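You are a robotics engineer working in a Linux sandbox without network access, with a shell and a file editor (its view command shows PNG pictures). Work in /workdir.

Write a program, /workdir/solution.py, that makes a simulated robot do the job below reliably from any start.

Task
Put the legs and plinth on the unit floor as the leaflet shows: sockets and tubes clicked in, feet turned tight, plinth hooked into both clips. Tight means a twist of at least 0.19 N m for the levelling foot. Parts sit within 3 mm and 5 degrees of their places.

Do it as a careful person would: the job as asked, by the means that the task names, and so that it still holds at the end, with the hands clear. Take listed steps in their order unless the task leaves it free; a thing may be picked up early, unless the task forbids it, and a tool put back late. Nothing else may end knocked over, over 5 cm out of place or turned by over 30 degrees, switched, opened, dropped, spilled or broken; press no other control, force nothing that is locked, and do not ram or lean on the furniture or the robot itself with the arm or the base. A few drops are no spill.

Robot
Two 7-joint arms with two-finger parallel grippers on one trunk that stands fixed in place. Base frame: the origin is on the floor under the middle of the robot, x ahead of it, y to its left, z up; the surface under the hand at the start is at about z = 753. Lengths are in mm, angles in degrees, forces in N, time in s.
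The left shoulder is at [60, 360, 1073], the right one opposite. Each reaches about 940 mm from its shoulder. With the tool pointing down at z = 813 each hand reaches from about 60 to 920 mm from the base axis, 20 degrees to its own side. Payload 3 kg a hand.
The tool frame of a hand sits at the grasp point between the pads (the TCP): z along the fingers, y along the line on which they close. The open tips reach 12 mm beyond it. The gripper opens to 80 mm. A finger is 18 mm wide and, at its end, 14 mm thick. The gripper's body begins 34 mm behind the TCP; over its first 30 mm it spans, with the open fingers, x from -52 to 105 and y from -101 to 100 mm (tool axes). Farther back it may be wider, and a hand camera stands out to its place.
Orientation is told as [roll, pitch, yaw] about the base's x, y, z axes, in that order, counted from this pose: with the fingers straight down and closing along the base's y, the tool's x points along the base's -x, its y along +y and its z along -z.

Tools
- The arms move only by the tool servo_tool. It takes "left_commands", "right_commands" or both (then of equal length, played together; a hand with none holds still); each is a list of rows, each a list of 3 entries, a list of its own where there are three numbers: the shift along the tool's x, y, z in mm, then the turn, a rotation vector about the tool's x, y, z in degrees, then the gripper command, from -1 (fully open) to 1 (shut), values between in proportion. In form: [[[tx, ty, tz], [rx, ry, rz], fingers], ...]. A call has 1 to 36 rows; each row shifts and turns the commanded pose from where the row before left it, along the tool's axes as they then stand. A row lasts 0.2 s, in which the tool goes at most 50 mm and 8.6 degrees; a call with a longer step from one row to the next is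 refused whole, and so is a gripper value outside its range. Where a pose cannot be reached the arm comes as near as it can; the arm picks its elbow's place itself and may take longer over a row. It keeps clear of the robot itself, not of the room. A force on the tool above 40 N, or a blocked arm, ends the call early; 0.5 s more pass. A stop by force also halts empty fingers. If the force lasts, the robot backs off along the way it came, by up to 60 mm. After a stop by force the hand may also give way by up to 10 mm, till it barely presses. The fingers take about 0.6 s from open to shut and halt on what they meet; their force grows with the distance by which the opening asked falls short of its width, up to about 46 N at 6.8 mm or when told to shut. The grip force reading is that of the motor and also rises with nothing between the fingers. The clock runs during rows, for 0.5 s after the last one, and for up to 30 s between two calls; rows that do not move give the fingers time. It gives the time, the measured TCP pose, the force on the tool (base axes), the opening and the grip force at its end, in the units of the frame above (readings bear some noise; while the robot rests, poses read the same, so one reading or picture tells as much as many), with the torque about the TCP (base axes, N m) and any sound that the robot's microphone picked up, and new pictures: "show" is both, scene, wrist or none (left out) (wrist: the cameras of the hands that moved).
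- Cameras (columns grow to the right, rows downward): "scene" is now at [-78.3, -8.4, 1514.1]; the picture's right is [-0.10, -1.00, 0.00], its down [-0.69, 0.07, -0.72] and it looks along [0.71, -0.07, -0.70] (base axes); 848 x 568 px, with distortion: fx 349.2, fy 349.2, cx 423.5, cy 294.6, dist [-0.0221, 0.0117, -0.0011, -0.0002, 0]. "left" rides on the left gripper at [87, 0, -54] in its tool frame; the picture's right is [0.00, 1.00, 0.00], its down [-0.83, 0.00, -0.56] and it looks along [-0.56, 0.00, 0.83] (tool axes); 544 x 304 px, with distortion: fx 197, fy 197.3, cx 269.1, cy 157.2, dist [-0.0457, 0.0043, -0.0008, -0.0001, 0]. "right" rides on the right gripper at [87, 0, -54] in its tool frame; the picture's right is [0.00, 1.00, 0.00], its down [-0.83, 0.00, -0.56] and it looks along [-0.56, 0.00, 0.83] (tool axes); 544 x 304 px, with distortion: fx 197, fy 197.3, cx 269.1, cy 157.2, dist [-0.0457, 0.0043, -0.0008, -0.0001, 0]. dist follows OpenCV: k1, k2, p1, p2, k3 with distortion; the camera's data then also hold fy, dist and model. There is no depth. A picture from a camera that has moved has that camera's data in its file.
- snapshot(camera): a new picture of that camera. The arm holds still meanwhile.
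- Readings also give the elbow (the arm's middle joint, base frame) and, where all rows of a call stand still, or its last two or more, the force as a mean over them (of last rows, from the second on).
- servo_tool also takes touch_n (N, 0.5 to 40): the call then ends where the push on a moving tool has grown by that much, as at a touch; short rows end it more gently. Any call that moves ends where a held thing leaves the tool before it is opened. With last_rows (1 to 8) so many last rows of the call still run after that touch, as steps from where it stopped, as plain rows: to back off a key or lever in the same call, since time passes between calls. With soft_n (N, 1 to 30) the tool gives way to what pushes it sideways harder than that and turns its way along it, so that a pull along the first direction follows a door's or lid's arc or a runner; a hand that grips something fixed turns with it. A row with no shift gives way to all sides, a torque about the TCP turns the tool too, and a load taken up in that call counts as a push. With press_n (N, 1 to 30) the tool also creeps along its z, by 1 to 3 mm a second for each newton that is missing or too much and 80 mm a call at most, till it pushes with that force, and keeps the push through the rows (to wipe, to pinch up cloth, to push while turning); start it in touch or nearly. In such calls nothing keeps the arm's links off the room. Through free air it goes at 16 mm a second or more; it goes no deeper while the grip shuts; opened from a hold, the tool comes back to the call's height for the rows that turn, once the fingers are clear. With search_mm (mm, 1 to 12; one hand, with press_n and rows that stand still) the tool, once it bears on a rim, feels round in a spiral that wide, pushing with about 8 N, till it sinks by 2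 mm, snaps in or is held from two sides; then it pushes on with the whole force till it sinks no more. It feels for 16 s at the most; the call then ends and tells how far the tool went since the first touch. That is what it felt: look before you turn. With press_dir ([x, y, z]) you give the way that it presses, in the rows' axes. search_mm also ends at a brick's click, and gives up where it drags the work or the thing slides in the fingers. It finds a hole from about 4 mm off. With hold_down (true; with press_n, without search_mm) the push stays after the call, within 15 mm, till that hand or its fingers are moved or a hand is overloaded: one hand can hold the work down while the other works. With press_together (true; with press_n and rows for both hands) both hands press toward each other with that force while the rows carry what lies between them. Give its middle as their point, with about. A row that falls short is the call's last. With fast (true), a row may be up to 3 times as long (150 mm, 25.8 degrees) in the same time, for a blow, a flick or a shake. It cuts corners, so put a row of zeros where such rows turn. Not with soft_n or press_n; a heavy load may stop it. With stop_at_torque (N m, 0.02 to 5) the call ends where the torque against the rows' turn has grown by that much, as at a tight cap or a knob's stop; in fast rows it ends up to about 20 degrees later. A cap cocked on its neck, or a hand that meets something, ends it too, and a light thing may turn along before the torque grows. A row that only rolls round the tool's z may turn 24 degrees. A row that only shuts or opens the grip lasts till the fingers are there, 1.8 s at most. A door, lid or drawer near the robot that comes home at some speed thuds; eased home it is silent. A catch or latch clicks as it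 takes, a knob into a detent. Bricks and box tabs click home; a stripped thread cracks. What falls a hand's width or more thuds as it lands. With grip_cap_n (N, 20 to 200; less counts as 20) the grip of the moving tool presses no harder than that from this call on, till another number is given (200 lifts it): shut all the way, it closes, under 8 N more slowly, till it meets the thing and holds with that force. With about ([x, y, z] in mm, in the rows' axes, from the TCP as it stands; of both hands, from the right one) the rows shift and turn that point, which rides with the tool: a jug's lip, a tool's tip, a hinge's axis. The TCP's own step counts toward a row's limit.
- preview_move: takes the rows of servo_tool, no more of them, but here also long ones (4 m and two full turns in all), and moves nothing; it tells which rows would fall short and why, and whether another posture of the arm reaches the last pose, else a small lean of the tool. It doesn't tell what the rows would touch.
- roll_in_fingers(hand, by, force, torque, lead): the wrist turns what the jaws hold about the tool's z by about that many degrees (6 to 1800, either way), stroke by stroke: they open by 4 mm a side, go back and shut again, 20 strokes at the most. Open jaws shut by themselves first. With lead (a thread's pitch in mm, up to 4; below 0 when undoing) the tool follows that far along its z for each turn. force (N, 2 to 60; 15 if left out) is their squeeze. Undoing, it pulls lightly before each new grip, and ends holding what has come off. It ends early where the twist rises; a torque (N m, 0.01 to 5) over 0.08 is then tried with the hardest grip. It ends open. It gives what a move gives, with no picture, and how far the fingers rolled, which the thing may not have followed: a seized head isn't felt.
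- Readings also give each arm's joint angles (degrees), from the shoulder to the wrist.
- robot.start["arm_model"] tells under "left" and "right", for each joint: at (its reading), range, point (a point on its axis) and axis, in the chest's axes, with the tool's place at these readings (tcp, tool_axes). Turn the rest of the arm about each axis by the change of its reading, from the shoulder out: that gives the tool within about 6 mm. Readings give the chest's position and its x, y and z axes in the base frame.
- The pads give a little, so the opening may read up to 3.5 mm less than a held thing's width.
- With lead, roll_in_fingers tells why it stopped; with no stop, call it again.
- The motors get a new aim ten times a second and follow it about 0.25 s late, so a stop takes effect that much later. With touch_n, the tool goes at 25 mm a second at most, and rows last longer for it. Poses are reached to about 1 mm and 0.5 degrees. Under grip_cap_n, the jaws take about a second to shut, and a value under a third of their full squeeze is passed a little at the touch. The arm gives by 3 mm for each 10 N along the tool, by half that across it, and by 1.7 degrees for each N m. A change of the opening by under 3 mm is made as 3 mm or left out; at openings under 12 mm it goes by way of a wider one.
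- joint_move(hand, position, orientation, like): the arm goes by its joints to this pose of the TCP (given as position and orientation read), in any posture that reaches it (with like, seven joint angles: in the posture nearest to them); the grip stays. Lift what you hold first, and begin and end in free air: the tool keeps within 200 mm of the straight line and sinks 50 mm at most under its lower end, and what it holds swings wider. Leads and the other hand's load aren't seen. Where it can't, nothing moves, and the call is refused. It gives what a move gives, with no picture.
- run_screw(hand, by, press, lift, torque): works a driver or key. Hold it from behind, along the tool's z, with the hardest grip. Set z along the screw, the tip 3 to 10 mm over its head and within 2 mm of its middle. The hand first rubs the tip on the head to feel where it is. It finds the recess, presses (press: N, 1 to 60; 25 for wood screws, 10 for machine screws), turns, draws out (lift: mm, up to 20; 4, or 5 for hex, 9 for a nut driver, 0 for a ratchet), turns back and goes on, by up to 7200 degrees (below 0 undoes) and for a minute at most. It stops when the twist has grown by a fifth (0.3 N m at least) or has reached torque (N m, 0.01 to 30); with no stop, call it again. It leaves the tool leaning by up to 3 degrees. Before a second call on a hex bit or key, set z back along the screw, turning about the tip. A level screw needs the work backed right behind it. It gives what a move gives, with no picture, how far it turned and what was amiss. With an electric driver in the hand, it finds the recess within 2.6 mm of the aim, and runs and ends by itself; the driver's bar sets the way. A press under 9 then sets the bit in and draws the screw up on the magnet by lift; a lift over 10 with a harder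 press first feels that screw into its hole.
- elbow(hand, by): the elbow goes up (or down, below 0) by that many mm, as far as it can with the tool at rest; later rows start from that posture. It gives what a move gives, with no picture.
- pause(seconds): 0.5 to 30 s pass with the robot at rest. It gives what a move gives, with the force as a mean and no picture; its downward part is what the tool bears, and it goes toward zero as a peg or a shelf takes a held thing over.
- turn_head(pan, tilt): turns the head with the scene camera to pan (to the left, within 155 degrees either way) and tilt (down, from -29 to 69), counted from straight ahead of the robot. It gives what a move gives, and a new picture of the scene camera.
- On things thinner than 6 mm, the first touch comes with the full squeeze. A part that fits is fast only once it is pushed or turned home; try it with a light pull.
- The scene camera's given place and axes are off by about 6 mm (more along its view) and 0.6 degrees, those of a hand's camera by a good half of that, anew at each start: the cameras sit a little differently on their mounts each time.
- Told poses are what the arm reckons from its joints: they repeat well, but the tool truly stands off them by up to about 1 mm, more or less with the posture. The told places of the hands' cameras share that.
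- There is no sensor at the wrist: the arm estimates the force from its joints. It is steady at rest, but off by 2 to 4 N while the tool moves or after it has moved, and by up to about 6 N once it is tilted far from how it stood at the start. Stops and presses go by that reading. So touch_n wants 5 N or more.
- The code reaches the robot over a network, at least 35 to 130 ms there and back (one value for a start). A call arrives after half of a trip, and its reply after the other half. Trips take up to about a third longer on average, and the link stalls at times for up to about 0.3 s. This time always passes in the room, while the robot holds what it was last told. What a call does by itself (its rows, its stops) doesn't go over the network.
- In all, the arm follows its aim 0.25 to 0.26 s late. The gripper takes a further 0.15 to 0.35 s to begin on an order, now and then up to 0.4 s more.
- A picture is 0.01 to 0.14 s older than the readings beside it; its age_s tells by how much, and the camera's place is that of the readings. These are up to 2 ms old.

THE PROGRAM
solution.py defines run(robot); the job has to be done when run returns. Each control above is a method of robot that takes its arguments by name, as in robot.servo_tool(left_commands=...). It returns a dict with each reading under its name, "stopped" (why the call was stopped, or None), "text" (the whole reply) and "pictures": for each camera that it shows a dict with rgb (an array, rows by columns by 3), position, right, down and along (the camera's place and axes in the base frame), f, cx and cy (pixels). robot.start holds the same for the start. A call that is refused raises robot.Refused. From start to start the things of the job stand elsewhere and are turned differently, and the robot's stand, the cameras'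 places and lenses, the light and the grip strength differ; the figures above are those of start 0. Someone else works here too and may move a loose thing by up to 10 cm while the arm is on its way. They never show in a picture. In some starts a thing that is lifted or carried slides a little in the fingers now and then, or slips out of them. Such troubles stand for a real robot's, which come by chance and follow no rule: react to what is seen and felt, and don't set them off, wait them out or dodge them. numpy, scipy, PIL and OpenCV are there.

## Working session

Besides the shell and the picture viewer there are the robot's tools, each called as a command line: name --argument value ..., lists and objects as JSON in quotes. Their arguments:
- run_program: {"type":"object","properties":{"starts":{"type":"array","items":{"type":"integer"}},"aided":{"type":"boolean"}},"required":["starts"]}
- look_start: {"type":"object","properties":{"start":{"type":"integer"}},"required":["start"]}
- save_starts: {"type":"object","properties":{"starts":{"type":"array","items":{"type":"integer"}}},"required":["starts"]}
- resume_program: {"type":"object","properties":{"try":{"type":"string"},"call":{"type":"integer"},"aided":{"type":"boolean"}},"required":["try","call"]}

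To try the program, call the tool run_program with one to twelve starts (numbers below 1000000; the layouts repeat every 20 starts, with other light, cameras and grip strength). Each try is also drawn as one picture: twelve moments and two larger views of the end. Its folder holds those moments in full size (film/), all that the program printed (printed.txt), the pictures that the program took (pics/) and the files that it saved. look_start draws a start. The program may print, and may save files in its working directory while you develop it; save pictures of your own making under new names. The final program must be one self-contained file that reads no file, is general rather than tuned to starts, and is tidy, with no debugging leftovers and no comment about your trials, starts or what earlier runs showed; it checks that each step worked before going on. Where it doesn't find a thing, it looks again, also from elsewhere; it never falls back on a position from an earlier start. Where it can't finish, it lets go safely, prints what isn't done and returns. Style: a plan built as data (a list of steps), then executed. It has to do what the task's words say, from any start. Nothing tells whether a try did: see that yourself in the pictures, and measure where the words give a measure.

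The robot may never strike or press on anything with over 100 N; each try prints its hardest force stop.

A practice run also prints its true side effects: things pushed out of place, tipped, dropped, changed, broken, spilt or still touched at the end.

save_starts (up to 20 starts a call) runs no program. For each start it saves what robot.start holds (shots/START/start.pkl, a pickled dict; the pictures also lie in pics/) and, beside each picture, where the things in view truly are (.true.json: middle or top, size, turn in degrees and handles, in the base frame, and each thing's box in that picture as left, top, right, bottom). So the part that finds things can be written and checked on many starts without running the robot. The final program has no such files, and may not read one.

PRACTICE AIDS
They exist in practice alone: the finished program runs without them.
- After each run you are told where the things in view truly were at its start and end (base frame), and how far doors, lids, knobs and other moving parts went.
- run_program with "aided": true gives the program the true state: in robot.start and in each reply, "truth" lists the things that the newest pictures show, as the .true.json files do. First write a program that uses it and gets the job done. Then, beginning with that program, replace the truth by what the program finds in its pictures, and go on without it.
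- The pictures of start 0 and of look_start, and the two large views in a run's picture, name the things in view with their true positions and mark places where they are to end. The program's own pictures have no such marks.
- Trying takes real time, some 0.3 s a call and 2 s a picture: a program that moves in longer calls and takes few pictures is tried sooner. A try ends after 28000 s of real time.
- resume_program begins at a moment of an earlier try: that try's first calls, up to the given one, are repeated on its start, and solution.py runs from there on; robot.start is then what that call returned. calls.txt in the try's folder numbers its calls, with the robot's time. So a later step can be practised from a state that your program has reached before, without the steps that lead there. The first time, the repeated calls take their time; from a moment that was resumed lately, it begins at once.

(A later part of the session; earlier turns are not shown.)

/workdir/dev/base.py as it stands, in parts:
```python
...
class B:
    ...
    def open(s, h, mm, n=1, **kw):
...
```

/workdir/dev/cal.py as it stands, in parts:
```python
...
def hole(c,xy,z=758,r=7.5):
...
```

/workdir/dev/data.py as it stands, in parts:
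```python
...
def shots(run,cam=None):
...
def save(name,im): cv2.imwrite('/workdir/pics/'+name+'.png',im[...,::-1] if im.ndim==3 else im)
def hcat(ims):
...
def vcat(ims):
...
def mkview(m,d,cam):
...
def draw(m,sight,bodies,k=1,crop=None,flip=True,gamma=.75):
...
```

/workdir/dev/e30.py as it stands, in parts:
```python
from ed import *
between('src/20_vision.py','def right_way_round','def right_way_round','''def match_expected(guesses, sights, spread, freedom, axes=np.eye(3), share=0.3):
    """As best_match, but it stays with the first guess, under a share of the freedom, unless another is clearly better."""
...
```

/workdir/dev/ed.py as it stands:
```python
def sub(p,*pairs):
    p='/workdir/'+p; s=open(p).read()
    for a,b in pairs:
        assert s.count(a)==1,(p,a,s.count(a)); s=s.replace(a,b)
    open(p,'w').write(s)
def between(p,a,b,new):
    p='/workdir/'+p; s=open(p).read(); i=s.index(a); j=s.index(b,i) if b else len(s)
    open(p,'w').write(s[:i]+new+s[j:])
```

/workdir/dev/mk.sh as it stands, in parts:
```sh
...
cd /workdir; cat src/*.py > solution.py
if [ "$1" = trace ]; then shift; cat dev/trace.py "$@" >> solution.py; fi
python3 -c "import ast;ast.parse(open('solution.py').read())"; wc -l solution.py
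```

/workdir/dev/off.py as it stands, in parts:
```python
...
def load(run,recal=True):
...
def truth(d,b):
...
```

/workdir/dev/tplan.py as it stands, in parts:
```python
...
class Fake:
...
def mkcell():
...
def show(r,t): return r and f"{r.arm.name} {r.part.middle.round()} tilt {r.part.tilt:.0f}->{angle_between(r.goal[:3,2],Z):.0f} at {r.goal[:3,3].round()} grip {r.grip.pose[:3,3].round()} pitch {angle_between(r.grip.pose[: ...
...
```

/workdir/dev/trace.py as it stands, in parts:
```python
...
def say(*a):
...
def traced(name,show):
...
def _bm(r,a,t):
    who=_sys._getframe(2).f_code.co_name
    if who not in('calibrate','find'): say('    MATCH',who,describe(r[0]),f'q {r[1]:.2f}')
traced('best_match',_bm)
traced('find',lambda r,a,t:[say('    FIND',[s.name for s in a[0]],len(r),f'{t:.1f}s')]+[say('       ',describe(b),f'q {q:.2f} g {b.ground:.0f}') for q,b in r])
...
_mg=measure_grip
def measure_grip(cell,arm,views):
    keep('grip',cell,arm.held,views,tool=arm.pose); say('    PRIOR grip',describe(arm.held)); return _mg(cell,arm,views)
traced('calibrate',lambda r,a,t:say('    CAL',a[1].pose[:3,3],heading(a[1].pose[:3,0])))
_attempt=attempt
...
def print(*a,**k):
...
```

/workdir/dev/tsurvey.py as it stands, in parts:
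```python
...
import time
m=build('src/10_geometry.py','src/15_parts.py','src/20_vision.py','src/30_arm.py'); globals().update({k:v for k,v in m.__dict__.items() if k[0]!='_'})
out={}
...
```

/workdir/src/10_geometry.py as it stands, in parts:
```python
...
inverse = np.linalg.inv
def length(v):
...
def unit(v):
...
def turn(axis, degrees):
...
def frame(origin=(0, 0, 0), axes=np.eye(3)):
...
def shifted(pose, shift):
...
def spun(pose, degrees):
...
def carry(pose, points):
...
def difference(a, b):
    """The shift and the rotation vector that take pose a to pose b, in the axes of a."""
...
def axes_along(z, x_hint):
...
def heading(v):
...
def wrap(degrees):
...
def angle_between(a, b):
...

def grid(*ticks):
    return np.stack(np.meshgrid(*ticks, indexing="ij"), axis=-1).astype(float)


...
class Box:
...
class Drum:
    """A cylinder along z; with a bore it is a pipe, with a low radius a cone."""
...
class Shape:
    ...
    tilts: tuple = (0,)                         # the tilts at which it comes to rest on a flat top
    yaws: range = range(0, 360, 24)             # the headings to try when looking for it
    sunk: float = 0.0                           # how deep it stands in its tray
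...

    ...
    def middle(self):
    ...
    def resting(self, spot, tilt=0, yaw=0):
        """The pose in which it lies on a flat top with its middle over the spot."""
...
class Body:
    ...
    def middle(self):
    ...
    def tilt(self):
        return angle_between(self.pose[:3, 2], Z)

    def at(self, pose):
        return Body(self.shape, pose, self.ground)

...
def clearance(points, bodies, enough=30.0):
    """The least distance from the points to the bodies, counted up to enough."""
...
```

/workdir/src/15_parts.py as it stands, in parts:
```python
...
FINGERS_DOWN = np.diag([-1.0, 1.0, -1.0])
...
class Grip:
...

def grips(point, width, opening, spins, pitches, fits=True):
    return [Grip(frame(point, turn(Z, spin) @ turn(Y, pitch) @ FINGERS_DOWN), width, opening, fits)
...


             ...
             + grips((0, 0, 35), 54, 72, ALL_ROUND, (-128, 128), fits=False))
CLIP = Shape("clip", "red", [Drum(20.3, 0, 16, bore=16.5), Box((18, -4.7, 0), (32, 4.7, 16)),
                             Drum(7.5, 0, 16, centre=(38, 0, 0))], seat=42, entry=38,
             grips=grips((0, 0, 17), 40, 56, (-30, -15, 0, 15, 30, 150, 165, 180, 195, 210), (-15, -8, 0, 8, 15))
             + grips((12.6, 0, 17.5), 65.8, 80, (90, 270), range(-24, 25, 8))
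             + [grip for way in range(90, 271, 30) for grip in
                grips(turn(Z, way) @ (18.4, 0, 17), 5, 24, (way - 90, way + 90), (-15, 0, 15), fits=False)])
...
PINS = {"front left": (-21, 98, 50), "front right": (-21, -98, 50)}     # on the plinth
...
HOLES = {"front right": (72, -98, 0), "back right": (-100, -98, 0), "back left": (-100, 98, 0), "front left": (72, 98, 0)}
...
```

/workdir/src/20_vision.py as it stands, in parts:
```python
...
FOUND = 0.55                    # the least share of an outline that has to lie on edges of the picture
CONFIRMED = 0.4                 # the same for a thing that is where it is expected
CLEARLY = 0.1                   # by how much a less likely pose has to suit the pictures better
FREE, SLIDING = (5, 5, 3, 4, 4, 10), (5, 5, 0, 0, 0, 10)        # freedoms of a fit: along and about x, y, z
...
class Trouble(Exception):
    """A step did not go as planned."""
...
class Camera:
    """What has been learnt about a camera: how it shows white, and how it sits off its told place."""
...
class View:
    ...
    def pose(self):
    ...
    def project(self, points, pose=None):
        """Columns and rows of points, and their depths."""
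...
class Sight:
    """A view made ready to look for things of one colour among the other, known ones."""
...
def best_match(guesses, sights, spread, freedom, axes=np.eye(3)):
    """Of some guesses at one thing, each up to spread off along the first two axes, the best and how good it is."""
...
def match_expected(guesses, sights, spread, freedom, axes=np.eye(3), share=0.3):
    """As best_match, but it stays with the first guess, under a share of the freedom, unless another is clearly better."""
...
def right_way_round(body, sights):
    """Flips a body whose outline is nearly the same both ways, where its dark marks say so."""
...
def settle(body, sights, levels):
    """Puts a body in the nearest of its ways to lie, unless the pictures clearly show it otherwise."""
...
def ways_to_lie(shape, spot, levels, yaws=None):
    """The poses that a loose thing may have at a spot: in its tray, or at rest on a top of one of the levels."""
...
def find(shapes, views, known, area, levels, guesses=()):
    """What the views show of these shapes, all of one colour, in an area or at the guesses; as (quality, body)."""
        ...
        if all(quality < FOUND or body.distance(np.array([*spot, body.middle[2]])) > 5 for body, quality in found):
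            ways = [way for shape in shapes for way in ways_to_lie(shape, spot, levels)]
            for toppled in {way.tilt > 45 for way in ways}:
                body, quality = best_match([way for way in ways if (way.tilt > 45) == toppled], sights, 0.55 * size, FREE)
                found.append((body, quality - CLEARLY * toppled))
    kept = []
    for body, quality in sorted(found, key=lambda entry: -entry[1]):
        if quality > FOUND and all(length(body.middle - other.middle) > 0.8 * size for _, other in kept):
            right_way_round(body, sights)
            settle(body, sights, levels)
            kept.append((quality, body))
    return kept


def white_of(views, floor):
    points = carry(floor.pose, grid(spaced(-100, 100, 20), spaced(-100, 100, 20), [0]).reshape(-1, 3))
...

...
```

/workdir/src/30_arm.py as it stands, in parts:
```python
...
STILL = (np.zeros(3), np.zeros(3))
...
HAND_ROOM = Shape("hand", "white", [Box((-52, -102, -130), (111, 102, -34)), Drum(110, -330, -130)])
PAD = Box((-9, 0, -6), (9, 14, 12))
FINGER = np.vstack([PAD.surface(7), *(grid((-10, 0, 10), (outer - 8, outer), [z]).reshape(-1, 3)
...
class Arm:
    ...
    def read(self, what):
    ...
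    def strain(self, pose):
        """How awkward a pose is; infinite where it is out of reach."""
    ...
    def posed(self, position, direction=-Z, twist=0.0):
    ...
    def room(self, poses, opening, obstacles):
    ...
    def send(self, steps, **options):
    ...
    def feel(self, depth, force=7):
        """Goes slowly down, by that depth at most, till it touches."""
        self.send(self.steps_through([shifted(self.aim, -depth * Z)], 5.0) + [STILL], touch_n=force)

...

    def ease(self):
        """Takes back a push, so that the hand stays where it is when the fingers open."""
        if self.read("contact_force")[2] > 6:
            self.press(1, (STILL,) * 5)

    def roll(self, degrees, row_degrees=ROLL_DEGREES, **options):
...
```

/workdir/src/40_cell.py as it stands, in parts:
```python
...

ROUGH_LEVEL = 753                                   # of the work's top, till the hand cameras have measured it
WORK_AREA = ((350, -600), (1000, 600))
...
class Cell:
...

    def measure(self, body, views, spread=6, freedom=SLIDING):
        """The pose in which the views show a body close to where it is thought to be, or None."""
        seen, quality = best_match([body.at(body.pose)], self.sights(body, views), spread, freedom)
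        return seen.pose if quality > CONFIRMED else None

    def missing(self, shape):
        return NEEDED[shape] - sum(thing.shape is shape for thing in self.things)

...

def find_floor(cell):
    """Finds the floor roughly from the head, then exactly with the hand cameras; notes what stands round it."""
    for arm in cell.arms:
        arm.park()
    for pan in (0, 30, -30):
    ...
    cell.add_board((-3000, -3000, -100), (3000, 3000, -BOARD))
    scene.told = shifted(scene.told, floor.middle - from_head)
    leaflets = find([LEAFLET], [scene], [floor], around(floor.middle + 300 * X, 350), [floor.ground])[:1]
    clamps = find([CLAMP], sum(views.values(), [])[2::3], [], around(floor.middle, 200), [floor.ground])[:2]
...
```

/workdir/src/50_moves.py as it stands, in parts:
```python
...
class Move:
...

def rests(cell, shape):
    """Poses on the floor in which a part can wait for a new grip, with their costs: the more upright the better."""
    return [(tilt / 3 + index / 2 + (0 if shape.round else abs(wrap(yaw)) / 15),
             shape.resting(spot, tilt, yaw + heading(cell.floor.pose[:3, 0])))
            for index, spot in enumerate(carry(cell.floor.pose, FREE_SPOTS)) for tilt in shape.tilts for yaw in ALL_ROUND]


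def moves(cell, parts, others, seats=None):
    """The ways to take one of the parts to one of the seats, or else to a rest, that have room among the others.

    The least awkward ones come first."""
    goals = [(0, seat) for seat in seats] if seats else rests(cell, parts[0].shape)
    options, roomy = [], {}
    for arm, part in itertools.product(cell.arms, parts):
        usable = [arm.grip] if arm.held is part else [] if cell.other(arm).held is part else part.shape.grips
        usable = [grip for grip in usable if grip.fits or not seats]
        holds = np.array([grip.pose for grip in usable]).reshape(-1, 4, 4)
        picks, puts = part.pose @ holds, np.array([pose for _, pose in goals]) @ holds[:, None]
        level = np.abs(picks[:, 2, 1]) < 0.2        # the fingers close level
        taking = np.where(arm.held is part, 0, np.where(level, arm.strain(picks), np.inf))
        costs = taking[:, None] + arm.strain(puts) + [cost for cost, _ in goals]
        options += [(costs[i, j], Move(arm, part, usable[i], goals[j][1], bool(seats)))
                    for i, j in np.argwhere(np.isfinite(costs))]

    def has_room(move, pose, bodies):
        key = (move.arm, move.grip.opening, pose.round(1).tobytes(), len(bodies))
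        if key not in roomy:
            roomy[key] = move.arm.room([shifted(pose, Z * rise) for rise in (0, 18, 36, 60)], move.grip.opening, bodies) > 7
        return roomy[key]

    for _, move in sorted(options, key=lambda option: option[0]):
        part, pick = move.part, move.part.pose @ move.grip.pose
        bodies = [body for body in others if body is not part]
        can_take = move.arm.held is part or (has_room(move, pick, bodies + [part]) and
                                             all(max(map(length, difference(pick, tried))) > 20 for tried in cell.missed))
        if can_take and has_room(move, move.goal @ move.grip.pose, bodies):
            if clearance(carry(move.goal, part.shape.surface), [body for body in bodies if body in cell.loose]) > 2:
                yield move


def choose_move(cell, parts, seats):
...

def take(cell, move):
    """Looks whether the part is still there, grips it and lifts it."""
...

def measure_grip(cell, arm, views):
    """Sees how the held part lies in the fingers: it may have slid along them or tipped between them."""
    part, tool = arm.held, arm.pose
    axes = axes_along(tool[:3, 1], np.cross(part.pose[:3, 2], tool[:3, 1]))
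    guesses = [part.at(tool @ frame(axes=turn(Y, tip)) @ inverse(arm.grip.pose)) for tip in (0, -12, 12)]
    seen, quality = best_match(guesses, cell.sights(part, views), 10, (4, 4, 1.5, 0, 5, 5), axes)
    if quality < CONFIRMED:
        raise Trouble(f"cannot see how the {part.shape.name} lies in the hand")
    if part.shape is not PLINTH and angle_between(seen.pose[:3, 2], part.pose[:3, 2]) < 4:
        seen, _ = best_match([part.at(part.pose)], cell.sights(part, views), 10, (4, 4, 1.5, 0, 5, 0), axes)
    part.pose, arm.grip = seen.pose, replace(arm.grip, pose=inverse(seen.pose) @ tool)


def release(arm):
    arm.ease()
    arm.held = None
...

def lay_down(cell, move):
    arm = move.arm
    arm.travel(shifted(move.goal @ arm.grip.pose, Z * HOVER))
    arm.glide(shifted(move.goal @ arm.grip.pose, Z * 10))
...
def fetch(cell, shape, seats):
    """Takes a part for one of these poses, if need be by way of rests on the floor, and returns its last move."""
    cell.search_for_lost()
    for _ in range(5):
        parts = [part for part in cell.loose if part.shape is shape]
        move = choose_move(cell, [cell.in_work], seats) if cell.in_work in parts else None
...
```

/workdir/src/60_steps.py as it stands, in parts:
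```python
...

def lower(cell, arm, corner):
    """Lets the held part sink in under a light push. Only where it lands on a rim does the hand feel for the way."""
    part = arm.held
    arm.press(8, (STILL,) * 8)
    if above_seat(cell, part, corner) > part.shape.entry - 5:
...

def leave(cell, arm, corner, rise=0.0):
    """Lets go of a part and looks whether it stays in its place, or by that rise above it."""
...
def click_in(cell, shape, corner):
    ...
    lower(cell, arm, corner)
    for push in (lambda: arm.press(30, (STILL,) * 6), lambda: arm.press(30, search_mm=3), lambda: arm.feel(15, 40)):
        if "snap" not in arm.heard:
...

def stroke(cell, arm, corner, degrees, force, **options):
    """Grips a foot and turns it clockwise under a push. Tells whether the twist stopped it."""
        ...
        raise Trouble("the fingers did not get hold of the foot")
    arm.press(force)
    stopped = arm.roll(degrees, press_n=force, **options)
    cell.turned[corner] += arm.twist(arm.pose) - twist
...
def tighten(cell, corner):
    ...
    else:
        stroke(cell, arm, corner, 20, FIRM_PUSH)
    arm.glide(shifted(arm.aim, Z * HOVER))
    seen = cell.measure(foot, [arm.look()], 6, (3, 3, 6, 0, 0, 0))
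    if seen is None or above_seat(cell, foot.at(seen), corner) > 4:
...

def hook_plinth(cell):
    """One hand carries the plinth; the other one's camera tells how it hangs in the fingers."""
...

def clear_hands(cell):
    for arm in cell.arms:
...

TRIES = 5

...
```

```bash
cd /workdir/dev && cat > e31.py <<'EOF'
from ed import *
between('src/20_vision.py','            ways = [way for shape in shapes for way in ways_to_lie(shape, spot, levels)]','def white_of','''            ways = [way for shape in shapes for way in ways_to_lie(shape, spot, levels)]
            found += [best_match(list(alike), sights, 0.55 * size, FREE)
                      for _, alike in itertools.groupby(sorted(ways, key=Body.is_toppled), Body.is_toppled)]
    ranked = [(quality - CLEARLY * body.is_toppled(), body) for body, quality in found if quality > FOUND]
    kept = []
    for quality, body in sorted(ranked, key=lambda entry: -entry[0]):
        if all(length(body.middle - other.middle) > 0.8 * size for _, other in kept):
            right_way_round(body, sights)
            settle(body, sights, levels)
            kept.append((quality, body))
    return kept


''')
sub('src/10_geometry.py',('''    def at(self, pose):''','''    def is_toppled(self):
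        return self.tilt > 45

    def at(self, pose):'''))
# arm
sub('src/30_arm.py',('''    def ease(self):
        """Takes back a push, so that the hand stays where it is when the fingers open."""
        if self.read("contact_force")[2] > 6:
            self.press(1, (STILL,) * 5)
''','''    def push(self, force):
        """Presses on what it touches already, and gives way sideways so that nothing jams."""
        self.press(force, (STILL,) * 8, soft_n=3)

    def ease(self):
        """Takes back a push, so that the hand stays where it is when the fingers open."""
        if self.read("contact_force")[2] > 6:
            self.press(1, (STILL,) * 5, soft_n=4)
'''))
# cell
between('src/40_cell.py','    def measure(self, body','    def missing','''    def measure(self, body, views, spread=6, freedom=SLIDING):
        """The pose in which the views show a body close to where it is thought to be, or None."""
        seen, quality = match_expected([body.at(body.pose)], self.sights(body, views), spread, freedom,
                                       share=0.15 if body.shape is PLINTH else 0.3)
        return seen.pose if quality > CONFIRMED else None

''')
sub('src/40_cell.py',('''def find_floor(cell):
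    """Finds the floor roughly from the head, then exactly with the hand cameras; notes what stands round it."""''',
'''def feel_level(arm, spot):
    """The height of the top at a spot, felt with the fingertips."""
    start = arm.posed(spot + Z * (FINGERTIP + 30))
    arm.travel(start)
    if not arm.feel(55):
        raise Trouble("the fingers do not feel the unit floor")
    level = arm.pose[2, 3] - FINGERTIP
    arm.glide(start)
    return level


def find_floor(cell):
    """Finds the floor roughly from the head, then exactly by touch and hand cameras; notes what stands round it."""'''),
('''    for arm in cell.arms:
        views[arm] =''','''    floor.pose[2, 3] = feel_level(cell.nearest_arm(floor.middle), floor.pose[:3, 3])
    for arm in cell.arms:
        views[arm] ='''),
("# of the work's top, till the hand cameras have measured it","# of the work's top, till a hand has felt it"))
sub('src/30_arm.py',('''        """Goes slowly down, by that depth at most, till it touches."""
        self.send(''','''        """Goes slowly down, by that depth at most, and tells whether it touched something."""
        return self.send('''),('PAD = Box((-9, 0, -6), (9, 14, 12))','FINGERTIP = 12\nPAD = Box((-9, 0, -6), (9, 14, FINGERTIP))'))
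EOF
python3 e31.py
cat > t4.py <<'EOF'
from off import *
import sys
for run in sys.argv[1:]:
    S,cams,floor,bias=load(run); log=open(f'/workdir/runs/{run}/log.txt').read()
    n1=int(re.search(r'STEP find the parts # (\d+)',log)[1]); ns=[n for n in S if n>n1][:6]
    V=[mkview(m,S[n],cams[S[n]['cam']]) for n in ns]
    c=Cell(Fake()); c.floor=floor; c.boards=[floor]; floor.ground=740
    sc=[d for d in S.values() if d['cam']=='scene'][0]; scene=mkview(m,sc,Camera()); l=scene.rgb.min(axis=2); scene.camera.white=np.median(scene.rgb[l>=np.percentile(l,95)],axis=0)
    f0=find([FLOOR],[scene],[],WORK_AREA,[735])[0][1]; scene.camera.white=white_of([scene],f0); scene.told=shifted(scene.told,floor.middle-f0.middle)
    lf=find([LEAFLET],[scene],[floor],around(floor.middle+300*X,350),[740])[:1]
    tl=[t for t in sc['truth'] if 'leaf' in t['name']]
    print(run,'rough',f0.middle,'leaflet',[(round(q,2),b.middle,round(b.tilt),round(heading(b.pose[:3,0]))) for q,b in lf],[(t['centre'],t['yaw']) for t in tl])
    t=time.time(); c.take_stock([(V[:3],around(floor.pose[:3,3]-320*Y,220)),(V[3:],around(floor.pose[:3,3]+320*Y,220))])
    T=sum((S[n]['truth'] for n in ns),[])
    print('  ',len(c.loose),f'{time.time()-t:.0f}s',' '.join(f"{b.shape.name[0]}{np.abs(b.middle-truth({'truth':T},b)).max():.1f}"+('' if b.tilt<.1 else f't{b.tilt:.0f}') for b in c.loose))
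EOF
for i in 0 1 2 3 4 5 6 7; do python3 t4.py 017_start$i > /tmp/o$i.txt 2>&1 & done; wait; cat /tmp/o?.txt; nproc
```

```text
017_start0 rough [736.8  -57.48 749.86] leaflet [(np.float64(0.91), array([1004.99,  -88.35,  873.  ]), 27, 2)] []
   15 112s p2.0 s0.7 s1.4 f0.6 f1.3 s1.5 s1.5 f2.6 f0.5 t1.5 t1.5 t1.7 t1.4 c1.1 c1.6
017_start1 rough [749.05 -58.35 744.  ] leaflet [(np.float64(0.87), array([ 993.01, -146.36,  892.32]), 29, 8)] []
   15 109s p1.4 s0.8 s0.9 f0.5 f0.5 s1.6 f1.5 s2.1 f2.9 t1.7 t1.9 t1.9 t1.7 c1.6 c1.6
017_start2 rough [756.54 -54.5  744.  ] leaflet [(np.float64(0.82), array([1010.54,  -68.28,  892.11]), 28, -6)] []
   15 106s p1.2 s1.0 s1.3 f2.5 s1.1 f0.9 f2.5 s1.3 f2.3 t1.7 t1.8 t1.2 t1.3 c2.2 c1.5
017_start3 rough [728.56 -50.38 752.04] leaflet [(np.float64(0.84), array([1002.09, -132.33,  888.8 ]), 30, 21)] []
   15 109s p0.4 s0.5 s1.0 f1.1 f1.0 s1.1 f1.3 s0.9 f1.4 t1.6 t1.0 t1.8 t1.8 c2.0 c0.6
017_start4 rough [735.52 -46.25 748.99] leaflet [(np.float64(0.91), array([1015.14,   16.26,  883.64]), 30, 14)] []
   15 90s p1.2 s1.8 s1.1 s1.0 f2.5 s2.5 f0.6 f2.5 f1.1 t1.3 t1.6 t1.8 t1.9 c1.4 c1.3
017_start6 rough [751.95 -61.05 744.  ] leaflet [(np.float64(0.89), array([977.23, -62.92, 889.41]), 30, 5)] []
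   15 107s p2.5 s1.0 s2.0 s0.3 s1.3 f3.2 f1.1 f2.0 f0.5 t1.3 t1.8 t1.6 t1.5 c1.7 c1.4
017_start7 rough [727.32 -65.05 749.28] leaflet [(np.float64(0.91), array([1001.48,  -38.47,  873.  ]), 27, -4)] []
   15 104s p0.4 s1.2 s0.9 f0.8 f0.8 s1.0 f0.8 f1.1 s1.2 t0.7 t0.4 t0.9 t0.6 c0.7 c1.5
2
```

```bash
cd /workdir/dev; cat /tmp/o5.txt | tail -5; git -C /workdir status >/dev/null 2>&1 || echo nogit; python3 - <<'EOF'
import json,glob
for s in (0,1,2,6,7):
    f=glob.glob(f'/workdir/shots/{s}/pics/*scene*.true.json')
    if f:
        T=json.load(open(f[0])); T=T if isinstance(T,list) else T.get('things',T)
        print(s,[ {k:v for k,v in t.items() if k!='box'} for t in T if not any(w in t['name'] for w in('leg ','levelling','plinth'))])
EOF
grep -n "def match_expected" -A8 ../src/20_vision.py; grep -n "feel_level" ../src/40_cell.py
```

```text
nogit
0 []
1 []
2 []
6 []
7 []
229:def match_expected(guesses, sights, spread, freedom, axes=np.eye(3), share=0.3):
230-    """As best_match, but it stays with the first guess, under a share of the freedom, unless another is clearly better."""
231-    expected = guesses[0].at(guesses[0].pose)
232-    quality = match(expected, sights, share * np.array(freedom), axes)
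233-    other, better = best_match(guesses, sights, spread, freedom, axes)
234-    return (other, better) if better > quality + CLEARLY else (expected, quality)
235-
236-
237-def right_way_round(body, sights):
122:def feel_level(arm, spot):
148:    floor.pose[2, 3] = feel_level(cell.nearest_arm(floor.middle), floor.pose[:3, 3])
```

```bash
cd /workdir/dev && (python3 t4.py 017_start5 2>&1 | tail -3) ; cat > t5.py <<'EOF'
from off import *
ims=[]
for run in ['017_start1','017_start6','017_start7']:
    S={d['n']:d for d in shots(run,'scene')}; sc=list(S.values())[0]; floor=Body(FLOOR,frame((720,-60,758)),740)
    scene=mkview(m,sc,Camera()); l=scene.rgb.min(axis=2); scene.camera.white=np.median(scene.rgb[l>=np.percentile(l,95)],axis=0)
    f0=find([FLOOR],[scene],[],WORK_AREA,[735])[0][1]; scene.camera.white=white_of([scene],f0); scene.told=shifted(scene.told,floor.middle-f0.middle)
    lf=find([LEAFLET],[scene],[floor],around(floor.middle+300*X,350),[740])[:1]
    b=lf[0][1]; s=Sight(scene,'paper',[floor]); print(run,b.middle,b.tilt,carry(b.pose,LEAFLET.corners)[:,2].min())
    w=Body(LEAFLET,LEAFLET.resting(np.r_[b.middle[:2],740],27,heading(b.pose[:3,2])),740)
    for sp in (30,80):
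        w2,q=best_match([w.at(w.pose)],[s],sp,SLIDING); print('  ',sp,w2.middle,q,lf[0][0])
    ims.append(hcat([draw(m,s,[x],2,200,False) for x in (b,w2)]))
save('lf',vcat(ims))
EOF
python3 t5.py
```

```text
017_start5 rough [733.7  -57.96 743.25] leaflet [(np.float64(0.91), array([996.57,  77.36, 873.  ]), 27, -9)] []
   15 29s p1.4 s1.1 s0.6 s1.1 f0.5 s0.9 f0.5 f0.5 f0.5 t1.3 t1.6 t1.5 t1.7 c1.4 c1.7
017_start1 [ 993.14 -147.63  892.32] 29.176249393006028 761.8984817969639
   30 [1018.76 -149.2   873.  ] 0.6510896308672967 0.8665743786694854
   80 [1018.48 -149.03  873.  ] 0.651385208337637 0.8665743786694854
017_start6 [977.23 -61.51 889.41] 30.029942757791588 758.9977664028746
   30 [996.68 -61.27 873.  ] 0.7245947607824971 0.8919166116087742
   80 [997.28 -60.8  873.  ] 0.7298275379804293 0.8919166116087742
017_start7 [1001.81  -38.93  873.  ] 26.999999999999996 740.0
   30 [1001.69  -38.95  873.  ] 0.8133938830002909 0.908862152556513
   80 [1001.75  -38.93  873.  ] 0.8144271733221757 0.908862152556513
```

View /workdir/pics/lf.png

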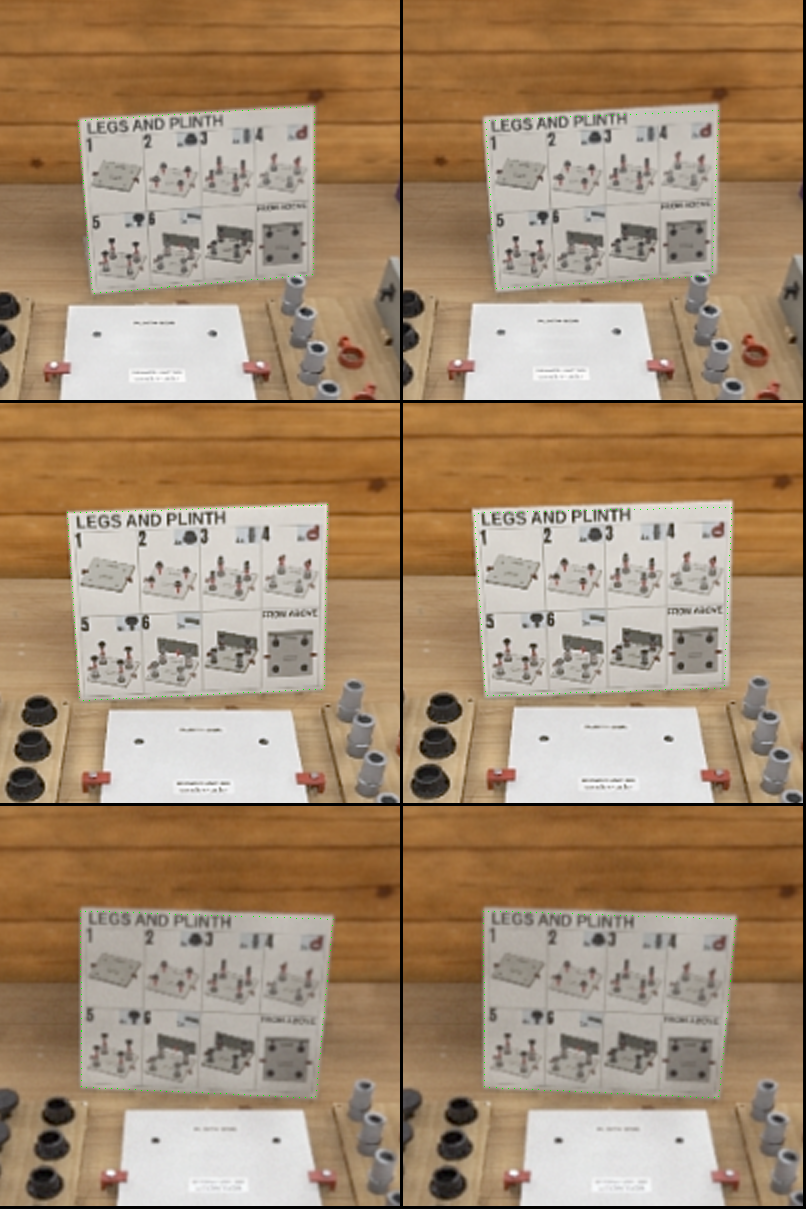

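```bash
cd /workdir/dev && cat > e32.py <<'EOF'
from ed import *
sub('src/40_cell.py',("    scene.told = shifted(scene.told, floor.middle - from_head)\n",
"    scene.camera.fix = frame(axes=turn(np.cross(*unit(carry(inverse(scene.told), [from_head, floor.middle]))), np.degrees(1)))\n"))
EOF
python3 e32.py; cat > t5.py <<'EOF'
from off import *
for run in [f'017_start{i}' for i in range(8)]:
    S={d['n']:d for d in shots(run,'scene')}; sc=list(S.values())[0]; floor=Body(FLOOR,frame((720,-60,758)),740)
    scene=mkview(m,sc,Camera()); l=scene.rgb.min(axis=2); scene.camera.white=np.median(scene.rgb[l>=np.percentile(l,95)],axis=0)
    f0=find([FLOOR],[scene],[],WORK_AREA,[735])[0][1]; scene.camera.white=white_of([scene],f0)
    a=scene.project(f0.middle)[0]
    scene.camera.fix = frame(axes=turn(np.cross(*unit(carry(inverse(scene.told), [f0.middle, floor.middle]))), np.degrees(1)))
    lf=find([LEAFLET],[scene],[floor],around(floor.middle+300*X,350),[740])[:1]
    b=lf[0][1]; print(run,a-scene.project(floor.middle)[0],b.middle,round(b.tilt),round(heading(b.pose[:3,2])),round(lf[0][0],2))
EOF
python3 t5.py
```

```text
017_start0 [-0. -0.] [999.66 -87.75 873.  ] 27 3 0.91
017_start1 [-0. -0.] [1008.74 -149.33  873.  ] 27 8 0.89
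017_start2 [-0. -0.] [1022.58  -71.04  873.  ] 27 -8 0.91
017_start3 [-0. -0.] [1003.95 -134.17  885.95] 30 19 0.87
017_start4 [-0. -0.] [1024.77   13.66  873.  ] 27 12 0.91
017_start5 [-0. -0.] [991.08  76.28 873.  ] 27 -9 0.9
017_start6 [-0. -0.] [986.89 -63.19 873.  ] 27 4 0.91
017_start7 [ 0. -0.] [1000.81  -38.36  873.  ] 27 -4 0.91
```

```bash
cd /workdir/dev && cat > e33.py <<'EOF'
from ed import *
sub('src/10_geometry.py',("    yaws: range = range(0, 360, 24) ","    drops: tuple = ()                           # further tilts from which, let go, it tips to a more upright one\n    yaws: range = range(0, 360, 24) "))
between('src/15_parts.py','def grips(','CLIP = Shape','''def grips(point, width, opening, spins, pitches, fits=True, back=0):
    """Grips round a point of a part, with the tool's middle that far back from it."""
    return [Grip(frame(point, turn(Z, spin) @ turn(Y, pitch) @ FINGERS_DOWN) @ frame(-back * Z), width, opening, fits)
            for spin in spins for pitch in pitches]


def righting_grips(height, width, pitches, back=6):
    """Grips on a round part that has fallen over: to carry it as it lies, or to tip it toward upright."""
    return grips((0, 0, height), width, width + 18, ALL_ROUND, [*pitches, *(-pitch for pitch in pitches)], False, back)


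ALL_ROUND, UPRIGHT = range(0, 360, 15), range(-30, 31, 10)
SOCKET = Shape("socket", "black", [Drum(7.5, -12, 0), Drum(29, 0, 4), Drum(20.5, 4, 26, bore=16.3)],
               round=True, tilts=(0, 29, 111, 180), drops=(50, 120), sunk=12, seat=0, entry=12,
               grips=grips((0, 0, 25), 41, 56, ALL_ROUND, UPRIGHT)
               + righting_grips(2, 58, (70, 80, 90, 111, 140, 150, 160, 180)))
TUBE = Shape("tube", "grey", [Drum(16, 0, 74, bore=10), Drum(19, 33, 36)],
             round=True, tilts=(0, 85, 95, 180), drops=(10,), sunk=10, seat=6, entry=20,
             grips=grips((0, 0, 61), 32, 50, ALL_ROUND, UPRIGHT)
             + righting_grips(60, 32, (42, 48, 54, 75, 90, 105)) + righting_grips(14, 32, (75, 90, 105, 135, 180)),
             dark_marks=[((0, 0, 74), Z)], flip=frame((0, 0, 74), turn(X, 180)))
FOOT = Shape("foot", "black", [Drum(9, 0, 30), Drum(14, 30, 35), Drum(22, 35, 41, low_radius=14), Drum(27.5, 41, 53)],
             round=True, tilts=(0, 66, 180), drops=(86,), sunk=15, seat=50.5, entry=29.5,
             grips=grips((0, 0, 50), 54, 72, ALL_ROUND, UPRIGHT)
             + righting_grips(47, 54, (50, 66, 82)) + righting_grips(9, 18, (138, 180)))
''')
between('src/50_moves.py','def rests(','def take(','''def rests(cell, shape):
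    """Poses on the floor in which a part can be left for a new grip, with their costs: the more upright the better."""
    return [(tilt / 3 + index / 2 + (0 if shape.round else abs(wrap(yaw)) / 15),
             shape.resting(spot, tilt, yaw + heading(cell.floor.pose[:3, 0])))
            for index, spot in enumerate(carry(cell.floor.pose, FREE_SPOTS))
            for tilt in shape.tilts + shape.drops for yaw in ALL_ROUND]


def moves(cell, parts, others, seats=None, margin=7.0):
    """The ways to take one of the parts to one of the seats, or else to a rest, that have room among the others.

    The least awkward ones come first."""
    goals = [(0, seat) for seat in seats] if seats else rests(cell, parts[0].shape)
    options, roomy = [], {}
    for arm, part in itertools.product(cell.arms, parts):
        usable = [arm.grip] if arm.held is part else [] if cell.other(arm).held is part else part.shape.grips
        usable = [grip for grip in usable if grip.fits or not seats]
        holds = np.array([grip.pose for grip in usable]).reshape(-1, 4, 4)
        picks, puts = part.pose @ holds, np.array([pose for _, pose in goals]) @ holds[:, None]
        level = np.abs(picks[:, 2, 1]) < 0.1        # the fingers close level
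        taking = np.where(arm.held is part, 0, np.where(level, arm.strain(picks), np.inf))
        putting = np.where(np.abs(puts[..., 2, 1]) < 0.2, arm.strain(puts), np.inf)
        costs = taking[:, None] + putting + [cost for cost, _ in goals]
        options += [(costs[i, j], Move(arm, part, usable[i], goals[j][1], bool(seats)))
                    for i, j in np.argwhere(np.isfinite(costs))]

    def has_room(move, pose, bodies):
        key = (move.arm, move.grip.opening, pose.round(1).tobytes(), len(bodies))
        if key not in roomy:
            poses = [shifted(pose, Z * rise) for rise in (0, 18, 36, 60)]
            roomy[key] = move.arm.room(poses, move.grip.opening, bodies) > margin
        return roomy[key]

    for _, move in sorted(options, key=lambda option: option[0]):
        part, pick = move.part, move.part.pose @ move.grip.pose
        bodies = [body for body in others if body is not part]
        can_take = move.arm.held is part or (has_room(move, pick, bodies + [part]) and
                                             all(max(map(length, difference(pick, tried))) > 20 for tried in cell.missed))
        if can_take and has_room(move, move.goal @ move.grip.pose, bodies):
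            in_the_way = [body for body in bodies if body in (cell.loose if seats else cell.things)]
            if clearance(carry(move.goal, part.shape.surface), in_the_way) > (2 if seats else 8):
                yield move


def choose_move(cell, parts, seats):
    """Straight to a seat if a grip suits both ends of the way. Else to a rest that brings the part nearer to that."""
    others = cell.boards + cell.things

    def onward(move, seats):
        return moves(cell, [move.part.at(move.goal)], [body for body in others if body is not move.part], seats)

    def rights(move):
        return angle_between(move.goal[:3, 2], Z) < move.part.tilt - 20

    to_rests = {}
    for move in moves(cell, parts, others) if not any(moves(cell, parts, others, seats)) else ():
        to_rests.setdefault(move.goal.tobytes(), move)
        if len(to_rests) == 40:
            break
    for candidates in (moves(cell, parts, others, seats),
                       (move for move in to_rests.values() if any(onward(move, seats))),
                       filter(rights, to_rests.values()),
                       (move for move in to_rests.values() if any(map(rights, itertools.islice(onward(move, None), 1)))),
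                       to_rests.values()):
        move = next(filter(Move.is_possible, itertools.islice(candidates, 40)), None)
        if move:
            return move


''')
EOF
python3 e33.py; cat > trec.py <<'EOF'
from tplan import *
import sys
rng=np.random.default_rng(int(sys.argv[1])); V=len(sys.argv)>3
FALL={('socket',50):29,('socket',120):111,('tube',10):0,('foot',86):66}
def do2(c,shape,corner,part):
    seat=c.seat(shape,corner); out=''
    for k in range(8):
        t=time.time(); r=choose_move(c,[part],[spun(seat,a) for a in ALL_ROUND])
        if V: print('   ',show(r,time.time()-t))
        if not r: return out+' X'
        if r.fits: return out+' fit'
        tl=round(angle_between(r.goal[:3,2],Z)); out+=f' {tl}'
        part.pose=shape.resting(np.r_[part.at(r.goal).middle[:2],758],FALL.get((shape.name,tl),tl),heading(r.goal[:3,2])+rng.normal()*8)
    return out+' L'
for i in range(int(sys.argv[2])):
    shape=[SOCKET,TUBE,FOOT][i%3]; c=mkcell(); k=rng.integers(4); H=list(HOLES)
    for s in [SOCKET,TUBE,CLIP,FOOT]:
        for corner in (PINS if s is CLIP else H[:k] if s is shape else H):
            p=[p for p in c.loose if p.shape is s][-1]; p.pose=c.seat(s,corner); c.note_fitted(p,corner)
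        if s is shape: break
    part=[p for p in c.loose if p.shape is shape][-1]; a=part.middle.copy(); b=c.seat(shape,H[k])[:3,3]
    tilt=rng.choice([t for t in shape.tilts if t])
    while True:
        spot=a+(b-a)*rng.random()+rng.normal(size=3)*30; spot[2]=758; part.pose=shape.resting(spot,tilt,rng.random()*360)
        if clearance(carry(part.pose,shape.surface),[t for t in c.things if t is not part])>2: break
    t=time.time(); print(shape.name,k,spot[:2].round(),tilt,round(heading(part.pose[:3,2])),'->',do2(c,shape,H[k],part),f'{time.time()-t:.0f}s',flush=True)
EOF
export OMP_NUM_THREADS=1; (timeout 500 python3 trec.py 1 15 > /tmp/a.txt 2>&1 & timeout 500 python3 trec.py 2 15 > /tmp/b.txt 2>&1; wait); cat /tmp/a.txt /tmp/b.txt
```

```text
socket 1 [ 637. -179.] 111 152 ->  29 fit 1s
tube 1 [ 732. -271.] 95 175 ->  85 0 fit 2s
foot 0 [792. -29.] 180 -77 ->  180 180 180 180 180 180 180 180 L 116s
socket 2 [693. 171.] 29 101 ->  fit 0s
tube 1 [ 697. -259.] 85 174 ->  X 0s
foot 1 [643. -93.] 180 -83 ->  180 180 180 180 180 180 180 180 L 80s
socket 2 [656. 129.] 29 38 ->  fit 0s
tube 1 [ 670. -236.] 95 -48 ->  X 0s
foot 1 [685. -61.] 180 -1 ->  180 180 180 180 180 180 180 180 L 93s
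socket 0 [782. -17.] 111 -98 ->  29 fit 1s
tube 1 [ 631. -202.] 95 -180 ->  X 0s
foot 2 [697. 166.] 66 -77 ->  0 fit 2s
socket 3 [736.  51.] 180 -57 ->  111 29 fit 1s
tube 0 [ 804. -220.] 95 -21 ->  X 0s
foot 3 [672. 200.] 66 -10 ->  fit 0s
socket 3 [659. 180.] 29 -158 ->  fit 0s
tube 1 [ 649. -204.] 85 170 ->  X 1s
foot 2 [636. 195.] 180 78 ->  180 180 180 180 180 180 180 180 L 126s
socket 3 [739.  53.] 111 65 ->  29 fit 1s
tube 0 [ 771. -228.] 85 -137 ->  85 0 fit 1s
foot 3 [656. 298.] 180 115 ->  180 180 180 180 180 180 180 180 L 82s
socket 3 [650. 154.] 29 67 ->  fit 0s
tube 0 [ 823. -264.] 95 19 ->  85 0 fit 1s
foot 3 [627. 226.] 66 -70 ->  86 66 66 66 66 X 59s
socket 1 [ 607. -149.] 111 -103 ->  50 fit 1s
tube 1 [ 789. -260.] 95 -118 ->  85 0 fit 2s
foot 0 [757. -56.] 66 88 ->  66 fit 1s
socket 2 [653.  61.] 111 -134 ->  29 fit 1s
tube 1 [ 753. -268.] 180 -14 ->  180 95 85 0 fit 8s
foot 0 [848. 108.] 66 55 ->  X 0s
```

```bash
cd /workdir/dev && cat > e34.py <<'EOF'
from ed import *
sub('src/50_moves.py',('''        putting = np.where(np.abs(puts[..., 2, 1]) < 0.2, arm.strain(puts), np.inf)
        costs = taking[:, None] + putting + [cost for cost, _ in goals]
''','''        putting = np.where(np.abs(puts[..., 2, 1]) < 0.2, arm.strain(puts), np.inf)
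        costs = taking[:, None] + putting + [cost if tilt_of(pose) < part.tilt + 5 else np.inf for cost, pose in goals]
'''),("return angle_between(move.goal[:3, 2], Z) < move.part.tilt - 20","return tilt_of(move.goal) < move.part.tilt - 20"))
sub('src/10_geometry.py',("def grid(*ticks):",'''def tilt_of(pose):
    return angle_between(pose[:3, 2], Z)


def grid(*ticks):'''),("        return angle_between(self.pose[:3, 2], Z)","        return tilt_of(self.pose)"))
between('src/50_moves.py','def measure_grip(','def release(','''def measure_grip(cell, arm, views):
    """Sees how the held part lies in the fingers: it may have slid along them or tipped between them."""
    part, tool = arm.held, arm.pose
    axes = axes_along(tool[:3, 1], np.cross(part.pose[:3, 2], tool[:3, 1]))
    guesses = [part.at(tool @ frame(axes=turn(Y, tip)) @ inverse(arm.grip.pose)) for tip in (0, -12, 12, -24, 24)]
    if part.shape is PLINTH:
        guesses += [part.at(part.pose @ frame(Y * slide)) for slide in range(-80, 81, 16)]
    matcher = best_match if part.shape is PLINTH else match_expected
    seen, quality = matcher(guesses, cell.sights(part, views), 10, (4, 4, 1.5, 0, 5, 5), axes)
    if quality < CONFIRMED:
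        raise Trouble(f"cannot see how the {part.shape.name} lies in the hand")
    part.pose, arm.grip = seen.pose, replace(arm.grip, pose=inverse(seen.pose) @ tool)


''')
sub('src/50_moves.py',('''    cell.search_for_lost()
    for _ in range(5):
        parts =''','''    for _ in range(8):
        cell.search_for_lost()
        parts ='''),('''        lay_down(cell, move)
    raise''','''        lay_down(cell, move)
        cell.inspect(move.part)
    raise'''))
between('src/60_steps.py','def lower(','def leave(','''def lower(cell, arm, corner, rise=0.0):
    """Lets the held part sink in, to that rise over its seat, under a light push. On a rim, it feels for the way."""
    arm.press(8, (STILL,) * 8)
    if above_seat(cell, arm.held, corner) > (arm.held.shape.entry + rise) / 2:
        arm.press(8, search_mm=7)


''')
sub('src/60_steps.py',("(lambda: arm.press(30, (STILL,) * 6), lambda: arm.press(30, search_mm=3), lambda: arm.feel(15, 40))",
"(lambda: arm.push(30), lambda: arm.press(30, search_mm=3), lambda: arm.push(30), lambda: arm.feel(15, 40))"),
('''    lower(cell, arm, corner)
    if above_seat(cell, arm.held, corner) > THREAD_MM + 3:
        arm.press(15, (STILL,) * 6)
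''','''    lower(cell, arm, corner, THREAD_MM)
    if above_seat(cell, arm.held, corner) > THREAD_MM + 3:
        arm.push(15)
    if above_seat(cell, arm.held, corner) > THREAD_MM + 8:
        raise Trouble("the foot does not go into the tube")
'''))
between('src/60_steps.py','def stroke(','    arm.press(force)\n    stopped','''def grip_foot(cell, arm, corner, twist):
    """With the open fingers round a foot: turns the hand to that twist, and grips the foot right over its hole."""
    arm.roll(twist - arm.twist(arm.aim))
    arm.glide(arm.posed(carry(cell.fitted[FOOT, corner].pose, FOOT_GRIP.pose[:3, 3]), twist=twist))
    arm.set_opening(0)
    if abs(arm.read("opening") - FOOT_GRIP.width) > 3.5:
        arm.set_opening(FOOT_GRIP.opening)
        raise Trouble("the fingers did not get hold of the foot")


def set_upright(cell, arm, corner):
    """A leg has play in its socket. Two grips across each other leave it plumb."""
    first = np.clip(arm.twist(arm.aim), arm.twist_range[0] + 90, arm.twist_range[1])
    for twist in (first, first - 90):
        grip_foot(cell, arm, corner, twist)
        arm.set_opening(FOOT_GRIP.opening)


def stroke(cell, arm, corner, degrees, force, **options):
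    """Grips a foot and turns it clockwise under a push. Tells whether the twist stopped it."""
    foot, (low, high) = cell.fitted[FOOT, corner], arm.twist_range
    twist = np.clip(arm.twist(arm.aim), low, high - degrees)
    grip_foot(cell, arm, corner, twist)
''')
sub('src/60_steps.py',('''        stroke(cell, arm, corner, 20, FIRM_PUSH)
''','''        stroke(cell, arm, corner, 20, FIRM_PUSH)
    set_upright(cell, arm, corner)
'''))
between('src/60_steps.py','def hook_plinth(','def clear_hands','''def look_at_end(cell, arm):
    """Views of the plinth's place at the end that is on this arm's side."""
    target = carry(cell.seat(PLINTH, "front"), (-20, arm.side * 70, 60))
    return arm.look_round(target, [(220, 10, arm.side * twist) for twist in (-60, 0, 60, 120)])


def hook_plinth(cell):
    """One hand carries the plinth; the other one's camera tells how it hangs in the fingers."""
    move = fetch(cell, PLINTH, [cell.seat(PLINTH, "front")])
    arm, watcher, plinth = move.arm, cell.other(move.arm), move.part
    arm.travel(shifted(move.goal @ arm.grip.pose, Z * (PLINTH.entry + 12)))
    measure_grip(cell, arm, look_at_end(cell, watcher))
    arm.glide(shifted(move.goal @ arm.grip.pose, Z * (PLINTH.entry + 4)))
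    watcher.park()
    lower(cell, arm, "front")
    if above_seat(cell, plinth, "front") > 5:
        raise Trouble("the plinth's pins did not go into the eyes")
    leave(cell, arm, "front")
    views = sum((look_at_end(cell, cell.use(arm)) for arm in cell.arms), [])
    cell.measure(plinth, views, 6, FREE)
    for corner in PINS:
        cell.measure(cell.fitted[CLIP, corner], views, 3, (3, 3, 0, 0, 0, 10))


''')
sub('src/60_steps.py',('TRIES = 5','TRIES = 6'))
sub('dev/trace.py',('''    if who not in('calibrate','find'): say(''','''    if who not in('calibrate','find','settle','<listcomp>','match_expected'): say('''),("traced('best_match',_bm)","traced('best_match',_bm); traced('match_expected',_bm)"),
("traced('calibrate',","traced('feel_level',lambda r,a,t:say('    LEVEL',r))\ntraced('calibrate',"))
EOF
python3 e34.py; python3 tplan.py | cut -c1-170; cd ..; dev/mk.sh trace
```

```text
socket front right True right [600. 202. 765.] tilt 0->0 at [ 792. -158.  758.] grip [ 0.  0. 25.] pitch 10 twist [1, 0] spare [55, 75] 0.1s
socket back right True left [685. 202. 765.] tilt 0->0 at [ 620. -158.  758.] grip [ 0.  0. 25.] pitch 0 twist [1, 2] spare [157, 40] 0.1s
socket back left True left [770. 202. 765.] tilt 0->0 at [620.  38. 758.] grip [ 0.  0. 25.] pitch 0 twist [2, 0] spare [75, 155] 0.0s
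socket front left True left [855. 202. 765.] tilt 0->0 at [792.  38. 758.] grip [ 0.  0. 25.] pitch 10 twist [4, 7] spare [24, 35] 0.0s
tube front right True right [ 600. -300.  785.] tilt 0->0 at [ 792. -158.  764.] grip [ 0.  0. 61.] pitch 0 twist [6, 0] spare [261, 47] 0.1s
tube back right True right [ 685. -300.  785.] tilt 0->0 at [ 620. -158.  764.] grip [ 0.  0. 61.] pitch 0 twist [5, 5] spare [177, 211] 0.1s
tube back left True right [ 770. -300.  785.] tilt 0->0 at [620.  38. 764.] grip [ 0.  0. 61.] pitch 0 twist [5, 5] spare [93, 119] 0.0s
tube front left True right [ 855. -300.  785.] tilt 0->0 at [792.  38. 764.] grip [ 0.  0. 61.] pitch 10 twist [5, -2] spare [41, 7] 0.0s
clip front left False right [ 832. -359.  766.] tilt 0->0 at [694. -63. 758.] grip [13.  0. 18.] pitch 0 twist [69, 100] spare [30, 89] 1.3s
clip front left True left [706. -60. 766.] tilt 0->0 at [792.  38. 800.] grip [ 0.  0. 17.] pitch 8 twist [-36, -30] spare [60, 30] 0.0s
clip front right False right [ 631. -401.  766.] tilt 0->0 at [647. -60. 758.] grip [-16.  -9.  17.] pitch 15 twist [96, 94] spare [255, 159] 0.8s
clip front right True right [660. -60. 766.] tilt 0->0 at [ 792. -158.  800.] grip [13.  0. 18.] pitch 0 twist [-63, -94] spare [130, 34] 0.1s
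foot front right True right [600. 292. 770.] tilt 0->0 at [ 792. -158.  808.] grip [ 0.  0. 50.] pitch 20 twist [7, 1] spare [17, 112] 0.0s
foot back right True left [685. 292. 770.] tilt 0->0 at [ 620. -158.  808.] grip [ 0.  0. 50.] pitch 0 twist [-6, 2] spare [174, 45] 0.1s
foot back left True left [770. 292. 770.] tilt 0->0 at [620.  38. 808.] grip [ 0.  0. 50.] pitch 0 twist [-5, 0] spare [90, 161] 0.0s
foot front left True left [855. 292. 770.] tilt 0->0 at [792.  38. 808.] grip [ 0.  0. 50.] pitch 10 twist [-5, 7] spare [38, 42] 0.0s
plinth front True right [ 725. -451.  807.] tilt 0->0 at [851. -60. 758.] grip [  0. -62.  94.] pitch 30 twist [-14, -83] spare [279, 3] 0.0s
1507 solution.py
```

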